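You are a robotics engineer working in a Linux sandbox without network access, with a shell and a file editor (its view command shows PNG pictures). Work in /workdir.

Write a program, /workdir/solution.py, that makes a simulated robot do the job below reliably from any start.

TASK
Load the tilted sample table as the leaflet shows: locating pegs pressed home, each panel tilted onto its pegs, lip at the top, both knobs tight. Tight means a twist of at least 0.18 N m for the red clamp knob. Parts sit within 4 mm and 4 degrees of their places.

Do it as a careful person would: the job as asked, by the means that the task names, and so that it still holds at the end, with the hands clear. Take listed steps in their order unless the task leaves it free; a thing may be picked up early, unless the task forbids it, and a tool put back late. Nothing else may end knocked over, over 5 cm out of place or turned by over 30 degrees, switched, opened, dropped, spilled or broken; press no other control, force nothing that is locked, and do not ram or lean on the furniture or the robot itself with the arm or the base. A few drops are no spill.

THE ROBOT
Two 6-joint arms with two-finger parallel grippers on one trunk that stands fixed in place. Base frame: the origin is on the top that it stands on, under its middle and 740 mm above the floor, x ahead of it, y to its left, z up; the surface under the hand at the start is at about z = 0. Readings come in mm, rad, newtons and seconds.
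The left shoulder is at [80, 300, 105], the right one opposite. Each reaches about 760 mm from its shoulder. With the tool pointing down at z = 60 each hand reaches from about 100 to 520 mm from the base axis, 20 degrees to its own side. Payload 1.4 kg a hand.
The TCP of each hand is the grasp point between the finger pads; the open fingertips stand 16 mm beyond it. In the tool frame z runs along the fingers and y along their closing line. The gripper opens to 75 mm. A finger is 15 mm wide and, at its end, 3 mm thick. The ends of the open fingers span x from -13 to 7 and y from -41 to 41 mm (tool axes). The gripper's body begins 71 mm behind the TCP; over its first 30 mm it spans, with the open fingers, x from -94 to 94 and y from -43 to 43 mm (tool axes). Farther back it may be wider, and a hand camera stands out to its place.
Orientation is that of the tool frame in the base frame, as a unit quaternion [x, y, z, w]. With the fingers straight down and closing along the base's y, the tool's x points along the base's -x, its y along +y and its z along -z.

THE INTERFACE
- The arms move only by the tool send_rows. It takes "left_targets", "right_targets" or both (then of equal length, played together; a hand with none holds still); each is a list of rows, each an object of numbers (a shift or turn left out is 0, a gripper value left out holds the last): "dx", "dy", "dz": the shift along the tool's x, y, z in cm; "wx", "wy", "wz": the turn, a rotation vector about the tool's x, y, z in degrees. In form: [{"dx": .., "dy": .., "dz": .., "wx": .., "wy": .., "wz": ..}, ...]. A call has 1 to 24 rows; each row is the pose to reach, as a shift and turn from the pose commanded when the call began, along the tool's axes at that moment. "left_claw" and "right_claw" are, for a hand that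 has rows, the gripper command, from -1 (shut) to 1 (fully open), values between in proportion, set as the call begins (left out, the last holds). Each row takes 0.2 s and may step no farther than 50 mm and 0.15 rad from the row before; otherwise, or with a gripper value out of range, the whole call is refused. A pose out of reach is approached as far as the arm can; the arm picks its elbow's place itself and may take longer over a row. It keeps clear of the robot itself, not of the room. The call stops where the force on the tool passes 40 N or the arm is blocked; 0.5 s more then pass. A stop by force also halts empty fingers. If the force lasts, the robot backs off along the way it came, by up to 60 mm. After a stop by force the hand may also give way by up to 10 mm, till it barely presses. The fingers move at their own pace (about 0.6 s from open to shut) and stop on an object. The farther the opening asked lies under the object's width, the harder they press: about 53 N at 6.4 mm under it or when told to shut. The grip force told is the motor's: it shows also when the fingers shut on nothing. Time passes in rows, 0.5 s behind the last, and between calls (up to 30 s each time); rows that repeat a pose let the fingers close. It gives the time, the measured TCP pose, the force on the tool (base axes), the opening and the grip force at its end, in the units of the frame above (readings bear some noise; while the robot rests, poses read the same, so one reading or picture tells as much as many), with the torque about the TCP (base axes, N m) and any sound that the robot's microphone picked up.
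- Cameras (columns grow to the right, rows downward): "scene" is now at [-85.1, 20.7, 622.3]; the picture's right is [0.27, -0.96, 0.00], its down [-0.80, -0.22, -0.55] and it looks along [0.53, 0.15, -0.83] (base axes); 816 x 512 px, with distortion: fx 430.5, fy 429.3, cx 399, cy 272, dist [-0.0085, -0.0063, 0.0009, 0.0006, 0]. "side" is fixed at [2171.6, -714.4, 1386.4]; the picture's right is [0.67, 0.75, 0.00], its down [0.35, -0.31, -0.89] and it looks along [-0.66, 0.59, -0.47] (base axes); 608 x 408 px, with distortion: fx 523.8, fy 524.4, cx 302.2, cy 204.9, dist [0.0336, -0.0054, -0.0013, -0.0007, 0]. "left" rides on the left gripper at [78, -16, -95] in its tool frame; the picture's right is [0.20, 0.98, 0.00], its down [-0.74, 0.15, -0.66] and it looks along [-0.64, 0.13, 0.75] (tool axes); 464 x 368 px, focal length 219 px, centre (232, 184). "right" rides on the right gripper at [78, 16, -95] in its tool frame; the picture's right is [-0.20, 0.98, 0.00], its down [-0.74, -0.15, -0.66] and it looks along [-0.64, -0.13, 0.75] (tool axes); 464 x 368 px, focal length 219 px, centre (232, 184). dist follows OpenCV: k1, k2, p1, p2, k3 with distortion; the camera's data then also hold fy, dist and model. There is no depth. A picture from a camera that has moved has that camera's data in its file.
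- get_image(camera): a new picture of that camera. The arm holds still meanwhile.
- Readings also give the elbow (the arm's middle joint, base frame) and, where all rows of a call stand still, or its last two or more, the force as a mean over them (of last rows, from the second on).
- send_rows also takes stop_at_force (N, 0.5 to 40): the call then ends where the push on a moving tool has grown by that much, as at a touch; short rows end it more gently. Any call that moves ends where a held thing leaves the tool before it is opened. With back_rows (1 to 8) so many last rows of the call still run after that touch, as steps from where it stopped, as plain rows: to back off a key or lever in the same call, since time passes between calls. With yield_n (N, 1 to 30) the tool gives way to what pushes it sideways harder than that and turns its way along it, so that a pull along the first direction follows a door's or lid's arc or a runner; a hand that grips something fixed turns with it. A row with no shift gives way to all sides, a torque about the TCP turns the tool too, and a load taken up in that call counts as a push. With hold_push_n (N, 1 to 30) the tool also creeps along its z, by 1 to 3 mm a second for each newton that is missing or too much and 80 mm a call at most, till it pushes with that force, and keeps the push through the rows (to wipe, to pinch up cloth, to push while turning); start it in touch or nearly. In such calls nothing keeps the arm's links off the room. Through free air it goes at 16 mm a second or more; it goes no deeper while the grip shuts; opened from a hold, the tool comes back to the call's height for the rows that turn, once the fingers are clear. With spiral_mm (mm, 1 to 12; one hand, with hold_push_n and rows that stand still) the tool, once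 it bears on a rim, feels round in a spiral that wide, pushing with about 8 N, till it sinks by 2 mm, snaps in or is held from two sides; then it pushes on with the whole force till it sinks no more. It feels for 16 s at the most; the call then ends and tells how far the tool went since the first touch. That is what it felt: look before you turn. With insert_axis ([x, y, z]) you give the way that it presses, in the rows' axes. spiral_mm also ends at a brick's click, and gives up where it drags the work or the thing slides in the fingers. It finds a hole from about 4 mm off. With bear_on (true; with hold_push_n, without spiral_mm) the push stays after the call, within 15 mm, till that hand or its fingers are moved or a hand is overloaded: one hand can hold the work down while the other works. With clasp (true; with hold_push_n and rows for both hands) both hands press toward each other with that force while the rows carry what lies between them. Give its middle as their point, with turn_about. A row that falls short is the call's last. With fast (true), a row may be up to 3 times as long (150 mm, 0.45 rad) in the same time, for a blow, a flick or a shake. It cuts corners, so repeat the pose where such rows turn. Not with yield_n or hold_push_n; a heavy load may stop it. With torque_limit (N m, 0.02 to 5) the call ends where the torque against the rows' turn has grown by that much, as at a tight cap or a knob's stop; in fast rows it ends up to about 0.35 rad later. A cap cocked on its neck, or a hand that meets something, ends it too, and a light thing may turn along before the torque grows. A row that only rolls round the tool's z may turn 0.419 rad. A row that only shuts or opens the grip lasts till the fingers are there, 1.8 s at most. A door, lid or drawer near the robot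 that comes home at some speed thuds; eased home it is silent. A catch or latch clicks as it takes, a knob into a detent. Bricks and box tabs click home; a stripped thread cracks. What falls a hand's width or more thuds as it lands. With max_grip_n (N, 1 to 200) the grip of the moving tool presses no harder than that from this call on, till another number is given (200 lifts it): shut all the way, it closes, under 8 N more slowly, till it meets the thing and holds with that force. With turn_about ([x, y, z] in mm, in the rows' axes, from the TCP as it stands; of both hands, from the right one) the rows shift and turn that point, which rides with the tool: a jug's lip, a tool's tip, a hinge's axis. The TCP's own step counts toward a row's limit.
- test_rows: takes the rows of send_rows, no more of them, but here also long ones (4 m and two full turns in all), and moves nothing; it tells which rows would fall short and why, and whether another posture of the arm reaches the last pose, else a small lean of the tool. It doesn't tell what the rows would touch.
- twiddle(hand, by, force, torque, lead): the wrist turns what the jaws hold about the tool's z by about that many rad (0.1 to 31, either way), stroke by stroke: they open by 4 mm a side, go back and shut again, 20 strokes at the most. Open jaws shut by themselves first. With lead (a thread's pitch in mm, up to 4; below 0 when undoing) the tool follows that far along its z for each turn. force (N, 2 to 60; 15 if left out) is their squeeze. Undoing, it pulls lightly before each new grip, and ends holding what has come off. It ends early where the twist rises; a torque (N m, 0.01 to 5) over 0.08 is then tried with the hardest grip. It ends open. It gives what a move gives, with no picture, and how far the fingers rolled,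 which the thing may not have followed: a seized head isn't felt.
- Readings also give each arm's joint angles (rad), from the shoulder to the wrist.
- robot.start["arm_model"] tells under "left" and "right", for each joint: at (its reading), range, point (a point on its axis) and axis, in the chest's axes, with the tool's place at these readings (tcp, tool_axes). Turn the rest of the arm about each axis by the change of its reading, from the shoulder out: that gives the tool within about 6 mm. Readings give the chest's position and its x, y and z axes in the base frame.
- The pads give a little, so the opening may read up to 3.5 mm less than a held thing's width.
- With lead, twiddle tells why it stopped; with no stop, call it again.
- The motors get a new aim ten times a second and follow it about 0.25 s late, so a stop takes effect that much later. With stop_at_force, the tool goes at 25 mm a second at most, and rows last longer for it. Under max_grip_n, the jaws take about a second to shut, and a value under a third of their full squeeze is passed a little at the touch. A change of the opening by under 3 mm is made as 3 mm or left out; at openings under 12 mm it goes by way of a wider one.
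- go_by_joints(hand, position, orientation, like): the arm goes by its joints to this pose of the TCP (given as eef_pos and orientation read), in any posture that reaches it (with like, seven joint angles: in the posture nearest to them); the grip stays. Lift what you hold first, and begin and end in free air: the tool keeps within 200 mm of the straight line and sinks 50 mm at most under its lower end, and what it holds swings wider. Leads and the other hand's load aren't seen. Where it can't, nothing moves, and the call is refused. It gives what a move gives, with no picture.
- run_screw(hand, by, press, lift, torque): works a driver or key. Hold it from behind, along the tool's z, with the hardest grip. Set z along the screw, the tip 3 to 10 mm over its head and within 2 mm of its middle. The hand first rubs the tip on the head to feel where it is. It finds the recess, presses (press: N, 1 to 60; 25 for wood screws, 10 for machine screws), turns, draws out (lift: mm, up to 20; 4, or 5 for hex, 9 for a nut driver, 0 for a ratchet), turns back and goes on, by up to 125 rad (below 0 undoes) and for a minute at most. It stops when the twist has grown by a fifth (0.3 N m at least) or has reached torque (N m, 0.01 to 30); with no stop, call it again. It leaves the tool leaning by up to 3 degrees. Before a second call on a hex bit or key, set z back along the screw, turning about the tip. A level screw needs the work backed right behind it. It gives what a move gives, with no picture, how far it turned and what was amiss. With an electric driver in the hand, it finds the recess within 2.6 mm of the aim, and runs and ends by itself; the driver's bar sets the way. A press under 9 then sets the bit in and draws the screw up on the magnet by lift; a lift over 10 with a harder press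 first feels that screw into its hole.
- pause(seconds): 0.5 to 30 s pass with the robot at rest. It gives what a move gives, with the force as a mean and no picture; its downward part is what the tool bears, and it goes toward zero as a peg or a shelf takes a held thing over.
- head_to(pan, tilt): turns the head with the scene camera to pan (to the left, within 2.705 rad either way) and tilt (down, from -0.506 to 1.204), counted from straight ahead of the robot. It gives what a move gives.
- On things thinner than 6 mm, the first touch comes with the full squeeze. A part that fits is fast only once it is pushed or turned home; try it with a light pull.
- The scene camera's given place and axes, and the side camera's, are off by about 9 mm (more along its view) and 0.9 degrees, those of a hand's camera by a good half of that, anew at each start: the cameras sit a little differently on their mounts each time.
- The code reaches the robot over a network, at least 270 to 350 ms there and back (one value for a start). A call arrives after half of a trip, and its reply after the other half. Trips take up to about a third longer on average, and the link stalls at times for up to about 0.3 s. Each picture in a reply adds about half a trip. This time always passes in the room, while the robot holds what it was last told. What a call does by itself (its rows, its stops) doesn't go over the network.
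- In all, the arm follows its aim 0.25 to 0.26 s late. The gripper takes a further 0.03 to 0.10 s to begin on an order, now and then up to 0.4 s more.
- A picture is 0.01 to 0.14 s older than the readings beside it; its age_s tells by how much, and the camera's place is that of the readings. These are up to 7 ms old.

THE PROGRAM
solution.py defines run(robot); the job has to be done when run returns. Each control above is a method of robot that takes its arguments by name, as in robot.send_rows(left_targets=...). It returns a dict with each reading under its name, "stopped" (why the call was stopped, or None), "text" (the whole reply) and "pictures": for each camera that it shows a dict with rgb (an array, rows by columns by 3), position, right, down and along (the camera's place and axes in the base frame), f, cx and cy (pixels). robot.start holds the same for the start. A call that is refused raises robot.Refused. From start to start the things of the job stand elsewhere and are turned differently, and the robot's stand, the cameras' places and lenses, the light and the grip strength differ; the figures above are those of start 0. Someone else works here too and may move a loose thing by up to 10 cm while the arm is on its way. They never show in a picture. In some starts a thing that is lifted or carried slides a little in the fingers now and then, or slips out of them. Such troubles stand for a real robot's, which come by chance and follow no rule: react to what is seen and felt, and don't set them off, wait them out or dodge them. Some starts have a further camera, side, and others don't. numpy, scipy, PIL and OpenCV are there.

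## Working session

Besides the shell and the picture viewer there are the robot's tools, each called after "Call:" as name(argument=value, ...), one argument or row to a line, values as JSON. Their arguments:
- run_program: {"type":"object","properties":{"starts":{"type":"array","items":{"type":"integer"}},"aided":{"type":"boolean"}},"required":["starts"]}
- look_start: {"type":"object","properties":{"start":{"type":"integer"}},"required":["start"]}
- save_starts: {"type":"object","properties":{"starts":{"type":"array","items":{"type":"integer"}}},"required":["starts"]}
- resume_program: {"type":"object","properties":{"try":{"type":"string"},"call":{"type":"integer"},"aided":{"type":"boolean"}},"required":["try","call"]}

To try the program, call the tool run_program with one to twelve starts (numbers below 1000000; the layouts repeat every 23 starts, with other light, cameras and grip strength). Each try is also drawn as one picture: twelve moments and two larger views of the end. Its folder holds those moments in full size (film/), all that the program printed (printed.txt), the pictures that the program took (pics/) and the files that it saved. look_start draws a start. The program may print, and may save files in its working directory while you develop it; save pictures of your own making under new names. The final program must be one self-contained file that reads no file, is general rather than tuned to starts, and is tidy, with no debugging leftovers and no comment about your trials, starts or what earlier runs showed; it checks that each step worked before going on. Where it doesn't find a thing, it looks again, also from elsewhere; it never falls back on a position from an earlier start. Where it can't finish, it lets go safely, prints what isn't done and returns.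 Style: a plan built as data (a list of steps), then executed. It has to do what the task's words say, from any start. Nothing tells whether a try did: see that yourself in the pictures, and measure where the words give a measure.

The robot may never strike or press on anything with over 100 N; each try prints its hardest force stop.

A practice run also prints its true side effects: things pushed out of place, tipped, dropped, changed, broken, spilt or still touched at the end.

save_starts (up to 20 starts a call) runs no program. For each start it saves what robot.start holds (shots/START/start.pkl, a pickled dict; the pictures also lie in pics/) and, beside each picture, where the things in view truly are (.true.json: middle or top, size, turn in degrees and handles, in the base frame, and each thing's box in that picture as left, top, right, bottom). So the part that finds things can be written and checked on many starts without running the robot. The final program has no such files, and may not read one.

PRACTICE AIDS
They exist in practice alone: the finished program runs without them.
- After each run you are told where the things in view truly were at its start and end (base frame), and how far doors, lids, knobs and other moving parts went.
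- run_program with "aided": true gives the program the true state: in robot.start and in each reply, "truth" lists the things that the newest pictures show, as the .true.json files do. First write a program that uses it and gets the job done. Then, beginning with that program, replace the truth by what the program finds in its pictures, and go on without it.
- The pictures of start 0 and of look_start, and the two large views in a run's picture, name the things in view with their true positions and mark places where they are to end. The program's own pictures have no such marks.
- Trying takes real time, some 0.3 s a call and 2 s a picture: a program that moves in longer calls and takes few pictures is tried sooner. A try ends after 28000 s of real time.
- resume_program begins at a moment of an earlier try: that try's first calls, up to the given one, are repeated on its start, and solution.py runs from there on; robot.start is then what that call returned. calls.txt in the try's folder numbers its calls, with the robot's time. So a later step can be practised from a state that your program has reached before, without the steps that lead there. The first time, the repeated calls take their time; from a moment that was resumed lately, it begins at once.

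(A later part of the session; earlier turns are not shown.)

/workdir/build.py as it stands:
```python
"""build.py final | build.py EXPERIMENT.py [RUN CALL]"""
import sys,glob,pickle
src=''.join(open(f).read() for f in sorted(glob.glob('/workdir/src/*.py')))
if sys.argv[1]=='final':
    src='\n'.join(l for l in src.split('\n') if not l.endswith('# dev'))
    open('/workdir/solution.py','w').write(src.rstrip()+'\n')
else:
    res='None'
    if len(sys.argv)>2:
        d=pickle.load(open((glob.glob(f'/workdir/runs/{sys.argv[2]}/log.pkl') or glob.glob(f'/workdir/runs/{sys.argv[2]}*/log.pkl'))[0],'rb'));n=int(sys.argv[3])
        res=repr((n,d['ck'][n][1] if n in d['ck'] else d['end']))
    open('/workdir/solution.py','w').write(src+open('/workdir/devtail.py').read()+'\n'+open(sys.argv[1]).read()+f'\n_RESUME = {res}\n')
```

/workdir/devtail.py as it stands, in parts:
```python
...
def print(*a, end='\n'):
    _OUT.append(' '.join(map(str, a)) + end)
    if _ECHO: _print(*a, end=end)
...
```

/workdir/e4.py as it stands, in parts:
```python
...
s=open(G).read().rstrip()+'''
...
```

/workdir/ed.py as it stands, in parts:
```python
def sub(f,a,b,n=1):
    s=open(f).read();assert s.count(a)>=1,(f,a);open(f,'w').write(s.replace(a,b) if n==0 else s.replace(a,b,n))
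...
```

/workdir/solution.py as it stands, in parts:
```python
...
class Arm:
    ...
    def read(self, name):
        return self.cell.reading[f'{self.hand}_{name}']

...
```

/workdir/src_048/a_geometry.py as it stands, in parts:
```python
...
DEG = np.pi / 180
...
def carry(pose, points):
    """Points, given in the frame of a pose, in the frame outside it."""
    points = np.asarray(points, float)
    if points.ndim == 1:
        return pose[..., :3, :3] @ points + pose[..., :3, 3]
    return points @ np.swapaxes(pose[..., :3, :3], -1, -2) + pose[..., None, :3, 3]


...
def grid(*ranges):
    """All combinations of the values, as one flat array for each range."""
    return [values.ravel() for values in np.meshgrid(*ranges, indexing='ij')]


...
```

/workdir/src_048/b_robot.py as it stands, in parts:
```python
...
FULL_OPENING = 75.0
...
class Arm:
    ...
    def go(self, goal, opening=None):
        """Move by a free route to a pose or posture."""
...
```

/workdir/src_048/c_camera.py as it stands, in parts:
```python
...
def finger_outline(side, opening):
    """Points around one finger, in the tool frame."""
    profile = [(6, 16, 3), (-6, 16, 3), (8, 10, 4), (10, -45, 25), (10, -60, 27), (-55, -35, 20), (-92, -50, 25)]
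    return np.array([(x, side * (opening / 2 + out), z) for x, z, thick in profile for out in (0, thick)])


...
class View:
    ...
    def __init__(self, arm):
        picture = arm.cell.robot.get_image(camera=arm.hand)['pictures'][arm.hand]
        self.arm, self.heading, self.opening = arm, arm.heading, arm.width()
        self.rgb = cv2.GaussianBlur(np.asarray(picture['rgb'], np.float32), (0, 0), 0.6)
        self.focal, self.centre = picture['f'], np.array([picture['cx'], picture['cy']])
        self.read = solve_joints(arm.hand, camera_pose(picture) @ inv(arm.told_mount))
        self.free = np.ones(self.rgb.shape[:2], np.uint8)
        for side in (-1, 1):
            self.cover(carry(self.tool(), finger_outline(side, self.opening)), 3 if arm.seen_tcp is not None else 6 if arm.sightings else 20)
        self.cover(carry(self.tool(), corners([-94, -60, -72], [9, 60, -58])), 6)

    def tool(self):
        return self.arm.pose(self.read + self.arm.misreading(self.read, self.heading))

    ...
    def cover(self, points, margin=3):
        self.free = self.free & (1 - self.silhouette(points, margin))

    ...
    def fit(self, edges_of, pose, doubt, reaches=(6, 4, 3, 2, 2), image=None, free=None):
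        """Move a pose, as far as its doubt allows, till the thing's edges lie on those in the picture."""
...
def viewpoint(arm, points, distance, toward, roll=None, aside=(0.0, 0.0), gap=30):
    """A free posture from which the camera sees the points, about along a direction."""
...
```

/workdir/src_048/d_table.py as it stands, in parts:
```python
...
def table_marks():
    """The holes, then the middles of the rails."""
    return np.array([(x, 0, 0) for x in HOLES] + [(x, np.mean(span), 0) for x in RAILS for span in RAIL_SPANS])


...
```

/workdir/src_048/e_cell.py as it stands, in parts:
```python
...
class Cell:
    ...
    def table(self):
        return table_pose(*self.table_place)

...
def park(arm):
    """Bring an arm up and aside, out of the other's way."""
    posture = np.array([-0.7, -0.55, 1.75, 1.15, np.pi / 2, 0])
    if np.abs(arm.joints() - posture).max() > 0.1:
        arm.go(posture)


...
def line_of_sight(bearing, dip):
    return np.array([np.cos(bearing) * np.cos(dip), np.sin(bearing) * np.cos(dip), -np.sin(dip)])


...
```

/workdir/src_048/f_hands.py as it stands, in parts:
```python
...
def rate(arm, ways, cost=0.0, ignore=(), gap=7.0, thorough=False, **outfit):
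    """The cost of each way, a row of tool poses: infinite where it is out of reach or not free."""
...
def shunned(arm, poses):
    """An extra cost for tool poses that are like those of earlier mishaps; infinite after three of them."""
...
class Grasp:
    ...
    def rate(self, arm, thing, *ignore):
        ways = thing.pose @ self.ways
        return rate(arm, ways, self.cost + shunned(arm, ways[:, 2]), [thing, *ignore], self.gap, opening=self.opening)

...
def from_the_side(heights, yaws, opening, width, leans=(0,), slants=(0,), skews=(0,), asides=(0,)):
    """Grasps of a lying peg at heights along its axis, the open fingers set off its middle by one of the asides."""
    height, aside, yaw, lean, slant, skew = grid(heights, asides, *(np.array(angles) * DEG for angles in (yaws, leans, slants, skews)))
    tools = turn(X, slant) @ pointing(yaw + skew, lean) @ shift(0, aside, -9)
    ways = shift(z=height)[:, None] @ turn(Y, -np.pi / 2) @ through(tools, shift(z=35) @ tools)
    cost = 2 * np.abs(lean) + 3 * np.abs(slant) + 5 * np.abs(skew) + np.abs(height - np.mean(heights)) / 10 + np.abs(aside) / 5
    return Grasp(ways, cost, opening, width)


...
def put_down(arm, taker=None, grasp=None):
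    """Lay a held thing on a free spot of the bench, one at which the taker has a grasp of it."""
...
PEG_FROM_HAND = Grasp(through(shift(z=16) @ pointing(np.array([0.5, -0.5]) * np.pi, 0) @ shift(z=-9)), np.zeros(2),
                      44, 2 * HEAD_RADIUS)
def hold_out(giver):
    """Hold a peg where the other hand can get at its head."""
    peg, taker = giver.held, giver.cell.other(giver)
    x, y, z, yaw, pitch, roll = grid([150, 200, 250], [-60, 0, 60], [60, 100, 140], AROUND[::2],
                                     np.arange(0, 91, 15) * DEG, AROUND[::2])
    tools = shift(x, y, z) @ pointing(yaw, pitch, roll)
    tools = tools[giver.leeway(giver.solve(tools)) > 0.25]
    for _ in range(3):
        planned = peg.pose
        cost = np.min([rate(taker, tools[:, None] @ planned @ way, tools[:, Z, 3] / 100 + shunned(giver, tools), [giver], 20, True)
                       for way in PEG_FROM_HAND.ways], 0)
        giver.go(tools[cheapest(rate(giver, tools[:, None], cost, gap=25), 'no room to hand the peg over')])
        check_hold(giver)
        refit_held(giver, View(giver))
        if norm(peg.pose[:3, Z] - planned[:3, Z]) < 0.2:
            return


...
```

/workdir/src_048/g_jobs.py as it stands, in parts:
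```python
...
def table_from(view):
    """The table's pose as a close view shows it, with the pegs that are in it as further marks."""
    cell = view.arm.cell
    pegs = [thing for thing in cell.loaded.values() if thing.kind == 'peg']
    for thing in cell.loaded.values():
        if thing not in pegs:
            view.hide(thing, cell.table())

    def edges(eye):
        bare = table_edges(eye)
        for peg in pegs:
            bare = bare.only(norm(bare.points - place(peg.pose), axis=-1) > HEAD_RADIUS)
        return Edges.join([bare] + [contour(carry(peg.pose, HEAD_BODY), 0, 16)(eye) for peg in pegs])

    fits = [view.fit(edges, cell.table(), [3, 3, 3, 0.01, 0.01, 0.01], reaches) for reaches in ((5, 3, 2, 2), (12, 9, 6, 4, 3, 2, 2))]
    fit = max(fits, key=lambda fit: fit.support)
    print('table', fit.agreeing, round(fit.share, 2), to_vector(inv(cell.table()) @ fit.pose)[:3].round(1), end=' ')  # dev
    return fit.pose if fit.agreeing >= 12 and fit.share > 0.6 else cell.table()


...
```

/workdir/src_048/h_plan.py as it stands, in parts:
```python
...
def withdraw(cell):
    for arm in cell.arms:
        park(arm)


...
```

```bash
cd /workdir && sed -n 1860,2200p solution.py; cat devtail.py; cat exp/full.py
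```

```text
        raise Setback(f'the {panel} has shifted too far in the fingers')
    way = table_from(view) @ seat @ LAYING @ inv(panel.pose)
    for goal, within in zip(way, (3, 1.5)):
        arm.line(goal, pace=0.3)
        arm.settle(goal, within, depth=0.3, about=panel.pose @ LOWER_EDGE, lever=60)
    for goal in way[2:]:
        arm.line(goal, pace=0.2, learn=0)
    view = View(arm)
    shows = refit_held(arm, view)
    off = off_home(table_from(view) @ seat, view.tool() @ panel.pose)
    return shows and np.all(np.abs(off) < [4.5, 4, 4, 3, 3, 3])


def stays_put(arm, seat):
    """Let a panel go in its slot and look at it; where it lies amiss, lift it out again."""
    in_hand, panel = arm.held.pose, let_go(arm, 32, 50)
    arm.grip(FULL_OPENING)
    view = View(arm)
    fit = fit_panel(view, panel.pose, view.free, [4, 4, 4, 0.04, 0.04, 0.04])
    view.hide(Thing(panel.kind, fit.pose), np.eye(4))
    home = table_from(view) @ seat
    if fit.share < 0.6 or np.all(np.abs(off_home(home, fit.pose)) < [3.8, 3.5, 3.5, 2.5, 2.5, 2.5]):
        return True
    close_in(arm, through(fit.pose[None] @ inv(in_hand))[0], PANEL_BY_LIP.opening)
    panel.pose, arm.held, arm.held_width = in_hand, panel, arm.grip(0)
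    return False


def lay_panel(arm):
    cell, panel = arm.cell, arm.held
    seat = panel_seat(panel.kind)
    park(cell.other(arm))
    arm.go(cell.table() @ seat @ LAYING[0] @ inv(panel.pose))
    for _ in range(4):
        if tilt_in(arm, seat) and stays_put(arm, seat):
            cell.loaded[panel.kind] = Thing(panel.kind, seat)
            return
        for pose in LAYING[1::-1]:
            arm.line(cell.table() @ seat @ pose @ inv(panel.pose), pace=0.3, learn=0)
    raise Setback(f'the {panel} does not go into its slot')


def load_panel(cell, kind):
    """Fetch a panel by its lip and tilt it onto its pegs, by way of the bench where no one grasp serves for both."""
    laying = cell.table() @ panel_seat(kind) @ np.array([*LAYING[:2], np.eye(4)])
    for _ in range(4):
        panel = fetchable(cell, kind)[0]
        by_lip = FAR_PANEL_BY_LIP if kind in cell.slid_from else PANEL_BY_LIP
        grasps = {arm: replace(by_lip, cost=rate(arm, laying @ by_lip.square[:, None], by_lip.cost, [cell.other(arm)], 5, True,
                                                 opening=by_lip.opening)) for arm in cell.arms}
        if option := easiest([(arm, panel, grasp) for arm, grasp in grasps.items()]):
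            take_panel(*option)
            return lay_panel(option[0])
        if option := easiest([(arm, panel, by_lip) for arm in cell.arms]):
            taker = min(cell.arms, key=lambda arm: np.mean(np.minimum(grasps[arm].cost, 10)))
            take_panel(*option)
            put_down(option[0], taker, grasps[taker])
        else:
            slide_nearer(min(cell.arms, key=lambda arm: norm(panel.middle() - foot(arm.hand))), panel)
    raise Setback(f'the {panel} cannot be taken')


KNOB_IN_HAND = inv(KNOB_BY_CAP.ways[0, 2])
THREAD, PITCH = 7.5, 1.2         # how far a knob runs down its stud, and how far in one turn
TIGHT = 0.3                      # the twist to be felt, in N m, with a margin over the 0.18 asked for
ROLL_STIFFNESS = 8.5             # of the whole arm, in N m per rad
BRISKLY = {'pace': 2.2, 'fast': True}


def knob_seat(stud):
    """Where a knob sits when its thread has just caught."""
    return shift(*STUDS[stud - 1], SHEET + THREAD)


def stroke(arm, stud):
    """The rolls about a stud, in clockwise order, through which an arm can turn a knob in one go."""
    cell = arm.cell
    ways = seatings(cell.table(), knob_seat(stud), KNOB_IN_HAND)
    wrist = SIDE[arm.hand] * np.nan_to_num(arm.solve(ways[:, 2])[:, 5], nan=np.pi)
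    costs = rate(arm, ways, 0, ['table', f'knob {stud}', cell.other(arm)], thorough=True, opening=56)
    order = np.argsort(wrist)
    runs = [list(run) for free, run in itertools.groupby(order, lambda k: costs[k] < 1.5 and abs(wrist[k]) < 1.3) if free]
    return np.unwrap(AROUND[max(runs, key=len, default=[])])


def catches(arm, home):
    """Give a knob that bears on its stud a part of a turn; tells whether the thread then holds it against a light pull."""
    bear_down(arm, home, np.full(9, 7), turn(Z, np.maximum(-0.08 * np.arange(1, 10), -0.64)))
    low = over_home(arm, home)
    arm.line(home @ shift(*low + [0, 0, 13]) @ turn(Z, -0.64) @ inv(arm.held.pose), pace=0.3, learn=0)
    check_hold(arm)
    return over_home(arm, home)[Z] - low[Z] < 7


def thread_on(arm, stud):
    rolls = stroke(arm, stud)
    for _ in range(2):
        home = aim_at(arm, knob_seat(stud), rolls[len(rolls) // 2 - 3:][:2])
        if any(catches(arm, home) for _ in taps(arm, home, 0)):
            arm.line(home @ turn(Z, -0.64) @ inv(arm.held.pose), pace=0.3, learn=0)
            let_go(arm, 50)
            arm.cell.loaded[f'knob {stud}'] = Thing('knob', knob_seat(stud))
            return
        arm.line(home @ shift(z=45) @ inv(arm.held.pose), learn=0)
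    raise Setback('the knob does not catch on its stud')


def start_knob(cell, stud):
    """Fetch a knob and start it on a stud, counted from the left."""
    spans = {arm: len(stroke(arm, stud)) for arm in cell.arms}
    able = [arm for arm in cell.arms if spans[arm] >= max(7, max(spans.values()) - 3)]
    for _ in range(3):
        knobs = fetchable(cell, 'knob')
        if option := easiest([(arm, knob, KNOB_BY_CAP) for arm in able for knob in knobs]):
            take(*option)
            return thread_on(option[0], stud)
        option = easiest([(arm, knob, KNOB_TO_MOVE) for arm in cell.arms for knob in knobs])
        if not option or not able:
            break
        take(*option)
        put_down(option[0], option[0] if option[0] in able else able[0], KNOB_BY_CAP)
    raise Setback('no knob can be taken')


def twist(arm, goal):
    """The twist that the fingers bear at the end of a stroke, from the motors' torque and from how far the tool trails."""
    pose = arm.pose()
    told = -np.dot(arm.read('moment'), pose[:3, Z]) - 0.08
    trailed = ROLL_STIFFNESS * (to_vector(inv(pose) @ goal)[5] - 0.007)
    return (told + 2 * trailed) / 3


def turn_knob(arm, poses, squeeze):
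    """One stroke through tool poses; gives the twist at its end, or None where it was cut short."""
    arm.settle(poses[0], 2.5)
    if abs(arm.grip(0, squeeze) - KNOB_BY_CAP.width) > 3.5:
        raise Setback('the fingers missed the knob')
    reply = arm.follow(arm.solve(poses[1:]), learn=0, **(BRISKLY if len(poses) > 4 else {'pace': 0.5}))
    felt = None if reply['stopped'] else twist(arm, poses[-1])
    arm.grip(44)
    return felt


def tighten_knob(cell, stud):
    """Run a knob down stroke by stroke. The squeeze is so light that the fingers slip on it once it is tight."""
    knob = cell.loaded[f'knob {stud}']
    arm = max(cell.arms, key=lambda arm: len(stroke(arm, stud)) - norm(place(arm.pose() - cell.table() @ knob.pose)) / 60)
    rolls = stroke(arm, stud)
    at = len(rolls) // 2
    park(cell.other(arm))
    arm.go(seatings(cell.table(), knob.pose, KNOB_IN_HAND, rolls)[at, 0], FULL_OPENING)
    table = table_from(View(arm))
    close_in(arm, seatings(table, knob.pose, KNOB_IN_HAND, rolls)[at], 44)
    squeeze, resists = 25, False
    for _ in range(60):
        poses = seatings(table, knob.pose, KNOB_IN_HAND, rolls)[:, 2]
        first, last = (len(rolls) // 2 - 2, len(rolls) // 2 + 1) if resists else (0, len(rolls) - 1)
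        at = np.argmin(norm(poses[:, :3, X] - arm.pose()[:3, X], axis=-1))
        arm.settle(poses[at], 6)    # a knob that gets tight may have rolled the fingers aside
        arm.must(arm.follow(arm.solve(poses[np.linspace(at, first, abs(at - first) + 1).astype(int)]), **BRISKLY))
        felt = turn_knob(arm, poses[first:last + 1], squeeze)
        if resists and felt is not None and felt > TIGHT:
            return arm.line(arm.pose() @ shift(z=-50))
        squeeze += 8 * (resists and felt is not None and felt > 0.12)
        resists = felt is None or felt > 0.12
        knob.pose[Z, 3] = max(knob.pose[Z, 3] - PITCH * (rolls[first] - rolls[last]) / (2 * np.pi), SHEET)
    raise Setback('the knob does not get tight')


def inspect(cell):
    """With the hands clear of the table, see that every part sits in its place."""
    park(cell.right)
    unseen = dict(cell.loaded)
    for distance, dip in ((340, 45), (300, 55), (300, 35)):
        cell.left.go(viewpoint(cell.left, carry(cell.table(), table_marks()), distance, line_of_sight(0, dip * DEG)), FULL_OPENING)
        view = View(cell.left)
        table = view.fit(table_edges, cell.table(), [2, 2, 2, 0.005, 0.005, 0.005], (3, 2, 2)).pose
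        for name, thing in list(unseen.items()):
            fit = fit_thing(view, thing.kind, table @ thing.pose, [2, 2, 1, 0.01, 0.01, 0.03])
            if fit.share > 0.5 and norm(place(fit.pose - table @ thing.pose)) < 4:
                del unseen[name]
        if not unseen:
            return
    raise Setback('not seen in place: ' + ', '.join(unseen))


# ---------------------------------------------------------------- the plan

@dataclass
class Step:
    title: str
    action: object
    arguments: tuple = ()


PLAN = [
    Step('study the table with the left hand', study_table, ('left',)),
    Step('survey the left of the bench', survey, ('left',)),
    Step('study the table with the right hand', study_table, ('right',)),
    Step('survey the right of the bench', survey, ('right',)),
    Step('find all parts', take_stock),
    *[Step(f'press peg {hole} home', set_peg, (hole,)) for hole in (6, 5, 4, 3, 2, 1)],
    *[Step(f'tilt the {kind} panel onto its pegs', load_panel, (kind,)) for kind in PANELS],
    Step('start the left knob', start_knob, (1,)),
    Step('tighten the left knob', tighten_knob, (1,)),
    Step('start the right knob', start_knob, (2,)),
    Step('tighten the right knob', tighten_knob, (2,)),
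    Step('look over the loaded table', inspect),
]
TRIES = 12


def back_off(arm):
    """Draw an arm back from whatever it is close to."""
    if not arm.held and arm.width() < 44:
        arm.grip(44)
    if arm.clearance(arm.joints()).min() < 15:
        ways = np.array([arm.pose() @ shift(z=-40), shift(z=40) @ arm.pose()])
        joints = arm.solve(ways)
        gaps = np.where(arm.leeway(joints) > 0, arm.clearance(np.nan_to_num(joints)), -np.inf)
        arm.line(ways[np.argmax(gaps + [10, 0])], pace=0.3)


def free_hands(cell):
    """Get both arms clear and lay down what they hold."""
    for action in (back_off, lambda arm: arm.held and put_down(arm)):
        for arm in cell.arms:
            try:
                action(arm)
            except (Setback, cell.robot.Refused) as trouble:
                print(f'While freeing the {arm.hand} hand: {trouble}.')


def carry_out(cell, step):
    """Do a step, starting it afresh after a setback; tells whether it got done."""
    for _ in range(TRIES):
        try:
            step.action(cell, *step.arguments)
            return True
        except (Setback, cell.robot.Refused) as trouble:
            print(f'Setback in "{step.title}": {trouble}.')
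            free_hands(cell)
            if holder(cell):
                break
    return False


def withdraw(cell):
    for arm in cell.arms:
        park(arm)


def run(robot):
    cell = Cell(robot)
    undone = list(itertools.dropwhile(lambda step: carry_out(cell, step), PLAN))
    if undone:
        carry_out(cell, Step('withdraw the arms', withdraw))
        print('Not done: ' + '; '.join(step.title for step in undone) + '.')
    else:
        print('The table is loaded.')

# ================= development harness (not part of the final program)
import pickle as _pk, traceback as _tb, time as _time
np.set_printoptions(suppress=True, precision=2, linewidth=200)
class _Rec:
    def __init__(s, robot, n=0):
        s.r = robot; s.start = robot.start; s.log = [('start', {}, robot.start)]; s.Refused = robot.Refused; s.n = n; s.truth = {}
    def __getattr__(s, name):
        f = getattr(s.r, name)
        def g(**kw):
            try: r = f(**kw)
            except s.Refused as e: print('REFUSED', s.n, e); raise
            s.n += 1; s.log.append((name, kw, r)); return r
        return g
_VIEWS = []
_vinit = View.__init__
def _vi(self, arm, *a, **k):
    _vinit(self, arm, *a, **k); self.call = arm.cell.robot.n; _VIEWS.append(self)
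View.__init__ = _vi
def _freeze(cell):
    r = cell.robot; cell.robot = None
    rd = cell.reading; cell.reading = {k: v for k, v in rd.items() if k != 'pictures'}
    try: return _dumps(cell)
    finally: cell.robot = r; cell.reading = rd
def _pack(o, memo):
    if id(o) in memo: return ('ref', memo[id(o)])
    if type(o).__name__ in globals() and globals()[type(o).__name__] is type(o) and type(o).__module__ == Cell.__module__:
        memo[id(o)] = len(memo)
        return ('obj', type(o).__name__, {k: _pack(v, memo) for k, v in o.__dict__.items()})
    if isinstance(o, (list, tuple)): return (type(o).__name__, [_pack(v, memo) for v in o])
    if isinstance(o, dict): return ('dict', {k: _pack(v, memo) for k, v in o.items()})
    return ('val', o)
def _unpack(p, memo):
    if p[0] == 'ref': return memo[p[1]]
    if p[0] == 'obj':
        o = object.__new__(globals()[p[1]]); memo.append(o)
        for k, v in p[2].items(): o.__dict__[k] = _unpack(v, memo)
        return o
    if p[0] == 'list': return [_unpack(v, memo) for v in p[1]]
    if p[0] == 'tuple': return tuple(_unpack(v, memo) for v in p[1])
    if p[0] == 'dict': return {k: _unpack(v, memo) for k, v in p[1].items()}
    return p[1]
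def _dumps(o): return _pk.dumps(_pack(o, {}))
def _loads(b): return _unpack(_pk.loads(b), [])
_CK = {}; _T0 = _time.time()
def mark(cell, tag):
    _CK[cell.robot.n] = (tag, _freeze(cell)); print(f'--- {tag} call {cell.robot.n} t {cell.reading["time"]} real {_time.time() - _T0:.0f}')
def _finish(rec, cell):
    views = [dict(call=v.call, hand=v.arm.hand, read=v.read, heading=v.heading, opening=v.opening) for v in _VIEWS]
    _pk.dump(dict(log=rec.log, ck=_CK, views=views, end=_freeze(cell) if cell else None, first=rec.n - len(rec.log) + 1), open('log.pkl', 'wb'))
_OUT = []
_print = print
def print(*a, end='\n'):
    _OUT.append(' '.join(map(str, a)) + end)
    if _ECHO: _print(*a, end=end)
_ECHO = True
def run(robot):
    global _ECHO
    _ECHO = False
    t0 = _time.process_time(); cell = None
    rec = _Rec(robot, _RESUME[0] if _RESUME else 0)
    try:
        if _RESUME:
            cell = _loads(_RESUME[1]); cell.robot = rec
        else:
            cell = Cell(rec)
        experiment(cell)
    except Exception:
        print(_tb.format_exc()[-1500:])
    _finish(rec, cell)
    open('out.txt', 'w').write(''.join(_OUT))
    _print(''.join(_OUT[-1:])[-_TAIL:])
    _print('calls', rec.n, 'pictures', len(_VIEWS), 'cpu', round(_time.process_time() - t0, 1))
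_TAIL = 400
def experiment(cell):
    first = getattr(cell, 'step', 0)
    if not hasattr(cell, 'slid_from'): cell.slid_from = {}
    for k, step in list(enumerate(PLAN))[first:]:
        cell.step = k; mark(cell, step.title)
        if k == 5: print(cell.table_place, cell.leaflet_front, [(t.kind[:3], t.middle().round().tolist()) for t in cell.things])
        if not carry_out(cell, step):
            print('NOT DONE', step.title); carry_out(cell, Step('withdraw', withdraw)); break
    else: print('ALL DONE', cell.reading['time'])
    print('setbacks:', [l[11:].strip()[:70] for l in _OUT if l.startswith(('Setback', 'While'))], 'NOT DONE' if any('NOT DONE' in l for l in _OUT) else 'DONE')
```

```bash
cd /workdir && ls -la runs/048_start71 runs/048_start83 | head -40; tail -5 runs/048_start71/calls.txt | cut -c1-200; awk 'length>130 {print FILENAME": "FNR": "length}' src/*.py; cat ed.py; cat t55.py | head -40; df -h /workdir | tail -1
```

```text
runs/048_start71:
total 1448
drwxr-xr-x   4 agent agent    4096 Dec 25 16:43 .
drwxr-xr-x 127 agent agent    4096 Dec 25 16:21 ..
-rw-r--r--   1 agent agent   10975 Jan  1  1970 calls.txt
drwxr-xr-x   2 agent agent    4096 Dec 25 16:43 film
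-rw-r--r--   1 agent agent 1333001 Jan  1  1970 film.png
drwxr-xr-x   2 agent agent   12288 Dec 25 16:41 pics
-rw-r--r--   1 agent agent       0 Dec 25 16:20 printed.txt
-rw-r--r--   1 agent agent  106800 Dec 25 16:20 solution.py

runs/048_start83:
total 44076
drwxr-xr-x   4 agent agent     4096 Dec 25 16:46 .
drwxr-xr-x 127 agent agent     4096 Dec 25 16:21 ..
-rw-r--r--   1 agent agent    12366 Jan  1  1970 calls.txt
drwxr-xr-x   2 agent agent     4096 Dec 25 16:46 film
-rw-r--r--   1 agent agent  1378370 Jan  1  1970 film.png
-rw-r--r--   1 agent agent 43590440 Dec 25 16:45 log.pkl
-rw-r--r--   1 agent agent     5313 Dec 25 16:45 out.txt
drwxr-xr-x   2 agent agent     4096 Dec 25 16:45 pics
-rw-r--r--   1 agent agent       50 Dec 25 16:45 printed.txt
-rw-r--r--   1 agent agent   106800 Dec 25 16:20 solution.py
500 1074.7 s send_rows
501 1076.9 s send_rows
502 1080.4 s send_rows
503 1082.1 s send_rows
504 1085.6 s send_rows
src/c_camera.py: 78: 141
src/f_hands.py: 72: 135
src/f_hands.py: 168: 147
src/f_hands.py: 291: 149
src/f_hands.py: 311: 131
src/g_jobs.py: 17: 134
src/g_jobs.py: 357: 131
def sub(f,a,b,n=1):
    s=open(f).read();assert s.count(a)>=1,(f,a);open(f,'w').write(s.replace(a,b) if n==0 else s.replace(a,b,n))
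def cut(f,start,end,new):
    s=open(f).read();i=s.index(start);j=len(s) if end is None else s.index(end,i+1);open(f,'w').write(s[:i]+new+s[j:])
A,B,C,DT,D,E,F,G,H=['/workdir/src/'+n+'.py' for n in 'a_geometry b_robot c_camera d_table d_things e_cell f_hands g_jobs h_plan'.split()]
import cProfile,pstats,sys,pickle,glob
from replay import *
run=sys.argv[1]
a=run.split('_');d=pickle.load(open(f'runs/{int(a[0]):03d}_start{a[1]}/log.pkl','rb'))
ks=sorted(d['ck']);print([(k,d['ck'][k][0][:14]) for k in ks])
p=cProfile.Profile();p.enable();replay(run,int(sys.argv[3]),start=int(sys.argv[2]));p.disable()
pstats.Stats(p).sort_stats('cumtime').print_stats(28)
/dev/vda        252G  8.0G   74G  10% /
```

```bash
cd /workdir && python3 - <<'E'
from ed import *
sub(C,"""        for side in (-1, 1):
            self.cover(carry(self.tool(), finger_outline(side, self.opening)), 3 if arm.seen_tcp is not None else 6 if arm.sightings else 20)
""","""        margin = 3 if arm.seen_tcp is not None else 6 if arm.sightings else 20
        for side in (-1, 1):
            self.cover(carry(self.tool(), finger_outline(side, self.opening)), margin)
""")
sub(F,"""    height, aside, yaw, lean, slant, skew = grid(heights, asides, *(np.array(angles) * DEG for angles in (yaws, leans, slants, skews)))
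""","""    angles = [np.array(degrees) * DEG for degrees in (yaws, leans, slants, skews)]
    height, aside, yaw, lean, slant, skew = grid(heights, asides, *angles)
""")
sub(G,"""    fits = [view.fit(edges, cell.table(), [3, 3, 3, 0.01, 0.01, 0.01], reaches) for reaches in ((5, 3, 2, 2), (12, 9, 6, 4, 3, 2, 2))]
""","""    fits = [view.fit(edges, cell.table(), [3, 3, 3, 0.01, 0.01, 0.01], reaches)
            for reaches in ((5, 3, 2, 2), (12, 9, 6, 4, 3, 2, 2))]
""")
sub(G,"""        cell.left.go(viewpoint(cell.left, carry(cell.table(), table_marks()), distance, line_of_sight(0, dip * DEG)), FULL_OPENING)
""","""        posture = viewpoint(cell.left, carry(cell.table(), table_marks()), distance, line_of_sight(0, dip * DEG))
        cell.left.go(posture, FULL_OPENING)
""")
sub(F,"""        cost = np.min([rate(taker, tools[:, None] @ planned @ way, tools[:, Z, 3] / 100 + shunned(giver, tools), [giver], 20, True)
                       for way in PEG_FROM_HAND.ways], 0)
""","""        cost = tools[:, Z, 3] / 100 + shunned(giver, tools)
        cost = np.min([rate(taker, tools[:, None] @ planned @ way, cost, [giver], 20, True) for way in PEG_FROM_HAND.ways], 0)
""")
sub(H,"""def withdraw(cell):
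    for arm in cell.arms:
        park(arm)
""","""def withdraw(cell):
    for arm in cell.arms:
        if arm.held:
            park(arm)
            put_down(arm)
        park(arm)
""")
E
sed -n 1,80p src/h_plan.py | sed -n 28,80p; sed -n 168p src/f_hands.py; grep -n "# dev" src/*.py | cut -c1-120
```

```text
    """Draw an arm back from whatever it is close to."""
    if not arm.held and arm.width() < 44:
        arm.grip(44)
    if arm.clearance(arm.joints()).min() < 15:
        ways = np.array([arm.pose() @ shift(z=-40), shift(z=40) @ arm.pose()])
        joints = arm.solve(ways)
        gaps = np.where(arm.leeway(joints) > 0, arm.clearance(np.nan_to_num(joints)), -np.inf)
        arm.line(ways[np.argmax(gaps + [10, 0])], pace=0.3)


def free_hands(cell):
    """Get both arms clear and lay down what they hold."""
    for action in (back_off, lambda arm: arm.held and put_down(arm)):
        for arm in cell.arms:
            try:
                action(arm)
            except (Setback, cell.robot.Refused) as trouble:
                print(f'While freeing the {arm.hand} hand: {trouble}.')


def carry_out(cell, step):
    """Do a step, starting it afresh after a setback; tells whether it got done."""
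    for _ in range(TRIES):
        try:
            step.action(cell, *step.arguments)
            return True
        except (Setback, cell.robot.Refused) as trouble:
            print(f'Setback in "{step.title}": {trouble}.')
            free_hands(cell)
            if holder(cell):
                break
    return False


def withdraw(cell):
    for arm in cell.arms:
        if arm.held:
            park(arm)
            put_down(arm)
        park(arm)


def run(robot):
    cell = Cell(robot)
    undone = list(itertools.dropwhile(lambda step: carry_out(cell, step), PLAN))
    if undone:
        carry_out(cell, Step('withdraw the arms', withdraw))
        print('Not done: ' + '; '.join(step.title for step in undone) + '.')
    else:
        print('The table is loaded.')
    best, way = approach(arm, panel, grasp)
src/e_cell.py:84:    print('fingers', fit.agreeing, to_vector(inv(view.tool()) @ fit.pose)[:3].round(1))  # dev
src/e_cell.py:116:    print('misfits', misfits.round(1), cell.table_place)  # dev
src/f_hands.py:169:    print('lip', list(map(int, np.unravel_index(best, (5, 5, 2, len(grasp.cost) // 50)))), to_vector(
src/f_hands.py:174:    print('w', arm.width(), end=' ')  # dev
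src/f_hands.py:178:        print(arm.width(), end=' ')  # dev
src/f_hands.py:182:    print(arm.held_width, arm.width())  # dev
src/f_hands.py:208:    print('slid', to_vector(inv(arm.cell.slid_from[panel.kind]) @ panel.pose).round(2))  # dev
src/f_hands.py:269:    print('put', thing.kind, thing.middle().round())  # dev
src/f_hands.py:290:        print('SLIP?', round(merit(slid) / max(merit(fit), 0.1), 2), end=' ')  # dev
src/f_hands.py:292:    print('held', fit.agreeing, round(fit.share, 2), (to_vector(inv(tool @ thing.pose) @ fit.pose) * 
src/f_hands.py:333:        print('handover', fit.agreeing, round(fit.share, 2), to_vector(inv(peg.pose) @ fit.pose)[:3])
src/g_jobs.py:20:    print('table', fit.agreeing, round(fit.share, 2), to_vector(inv(cell.table()) @ fit.pose)[:3].round
src/g_jobs.py:75:        print('tap', *over_home(arm, home).round(1), end=' ')  # dev
src/g_jobs.py:78:        print('>', over_home(arm, home)[Z].round(1), end='; ')  # dev
src/g_jobs.py:91:        print(forces[-1], over_home(arm, home).round(1), arm.cell.snaps, end=' ')  # dev
src/g_jobs.py:95:    print(arm.hand, over_home(arm, home).round(1))  # dev
src/g_jobs.py:183:        print(off_home(arm.cell.table() @ seat, arm.pose() @ panel.pose).round(1), end=' ')  # dev
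src/g_jobs.py:189:    print('flat', off.round(1))  # dev
src/g_jobs.py:201:    print('final', fit.agreeing, round(fit.share, 2), off_home(home, fit.pose).round(1))  # dev
src/g_jobs.py:271:    print('rise', (over_home(arm, home) - low)[Z].round(1), end='; ')  # dev
src/g_jobs.py:311:    print(f'({told:.2f} {trailed:.2f})' if told + trailed > 0.15 else '.', end=' ')  # dev
src/g_jobs.py:345:            print('tight', squeeze, knob.pose[Z, 3].round(1))  # dev
src/g_jobs.py:364:            print(name, round(fit.share, 2), carry(inv(table @ thing.pose), place(fit.pose)).round(1),
src/g_jobs.py:367:        print()  # dev
```

```bash
cd /workdir && python3 - <<'E'
from ed import *
sub(H,"""        except (Setback, cell.robot.Refused) as trouble:
            print(f'Setback in""","""        except (Setback, cell.robot.Refused, np.linalg.LinAlgError) as trouble:
            print(f'Setback in""")
E
python3 build.py final && python3 -c "
import ast;s=open('solution.py').read();ast.parse(s);print(max(map(len,s.split('\n'))),len(s.split('\n')));import solution" && grep -n "print(" solution.py && rm -rf src_049 && cp -r src src_049 && cp solution.py final_049.py
```

```text
129 2127
2094:                print(f'While freeing the {arm.hand} hand: {trouble}.')
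2104:            print(f'Setback in "{step.title}": {trouble}.')
2124:        print('Not done: ' + '; '.join(step.title for step in undone) + '.')
2126:        print('The table is loaded.')
```

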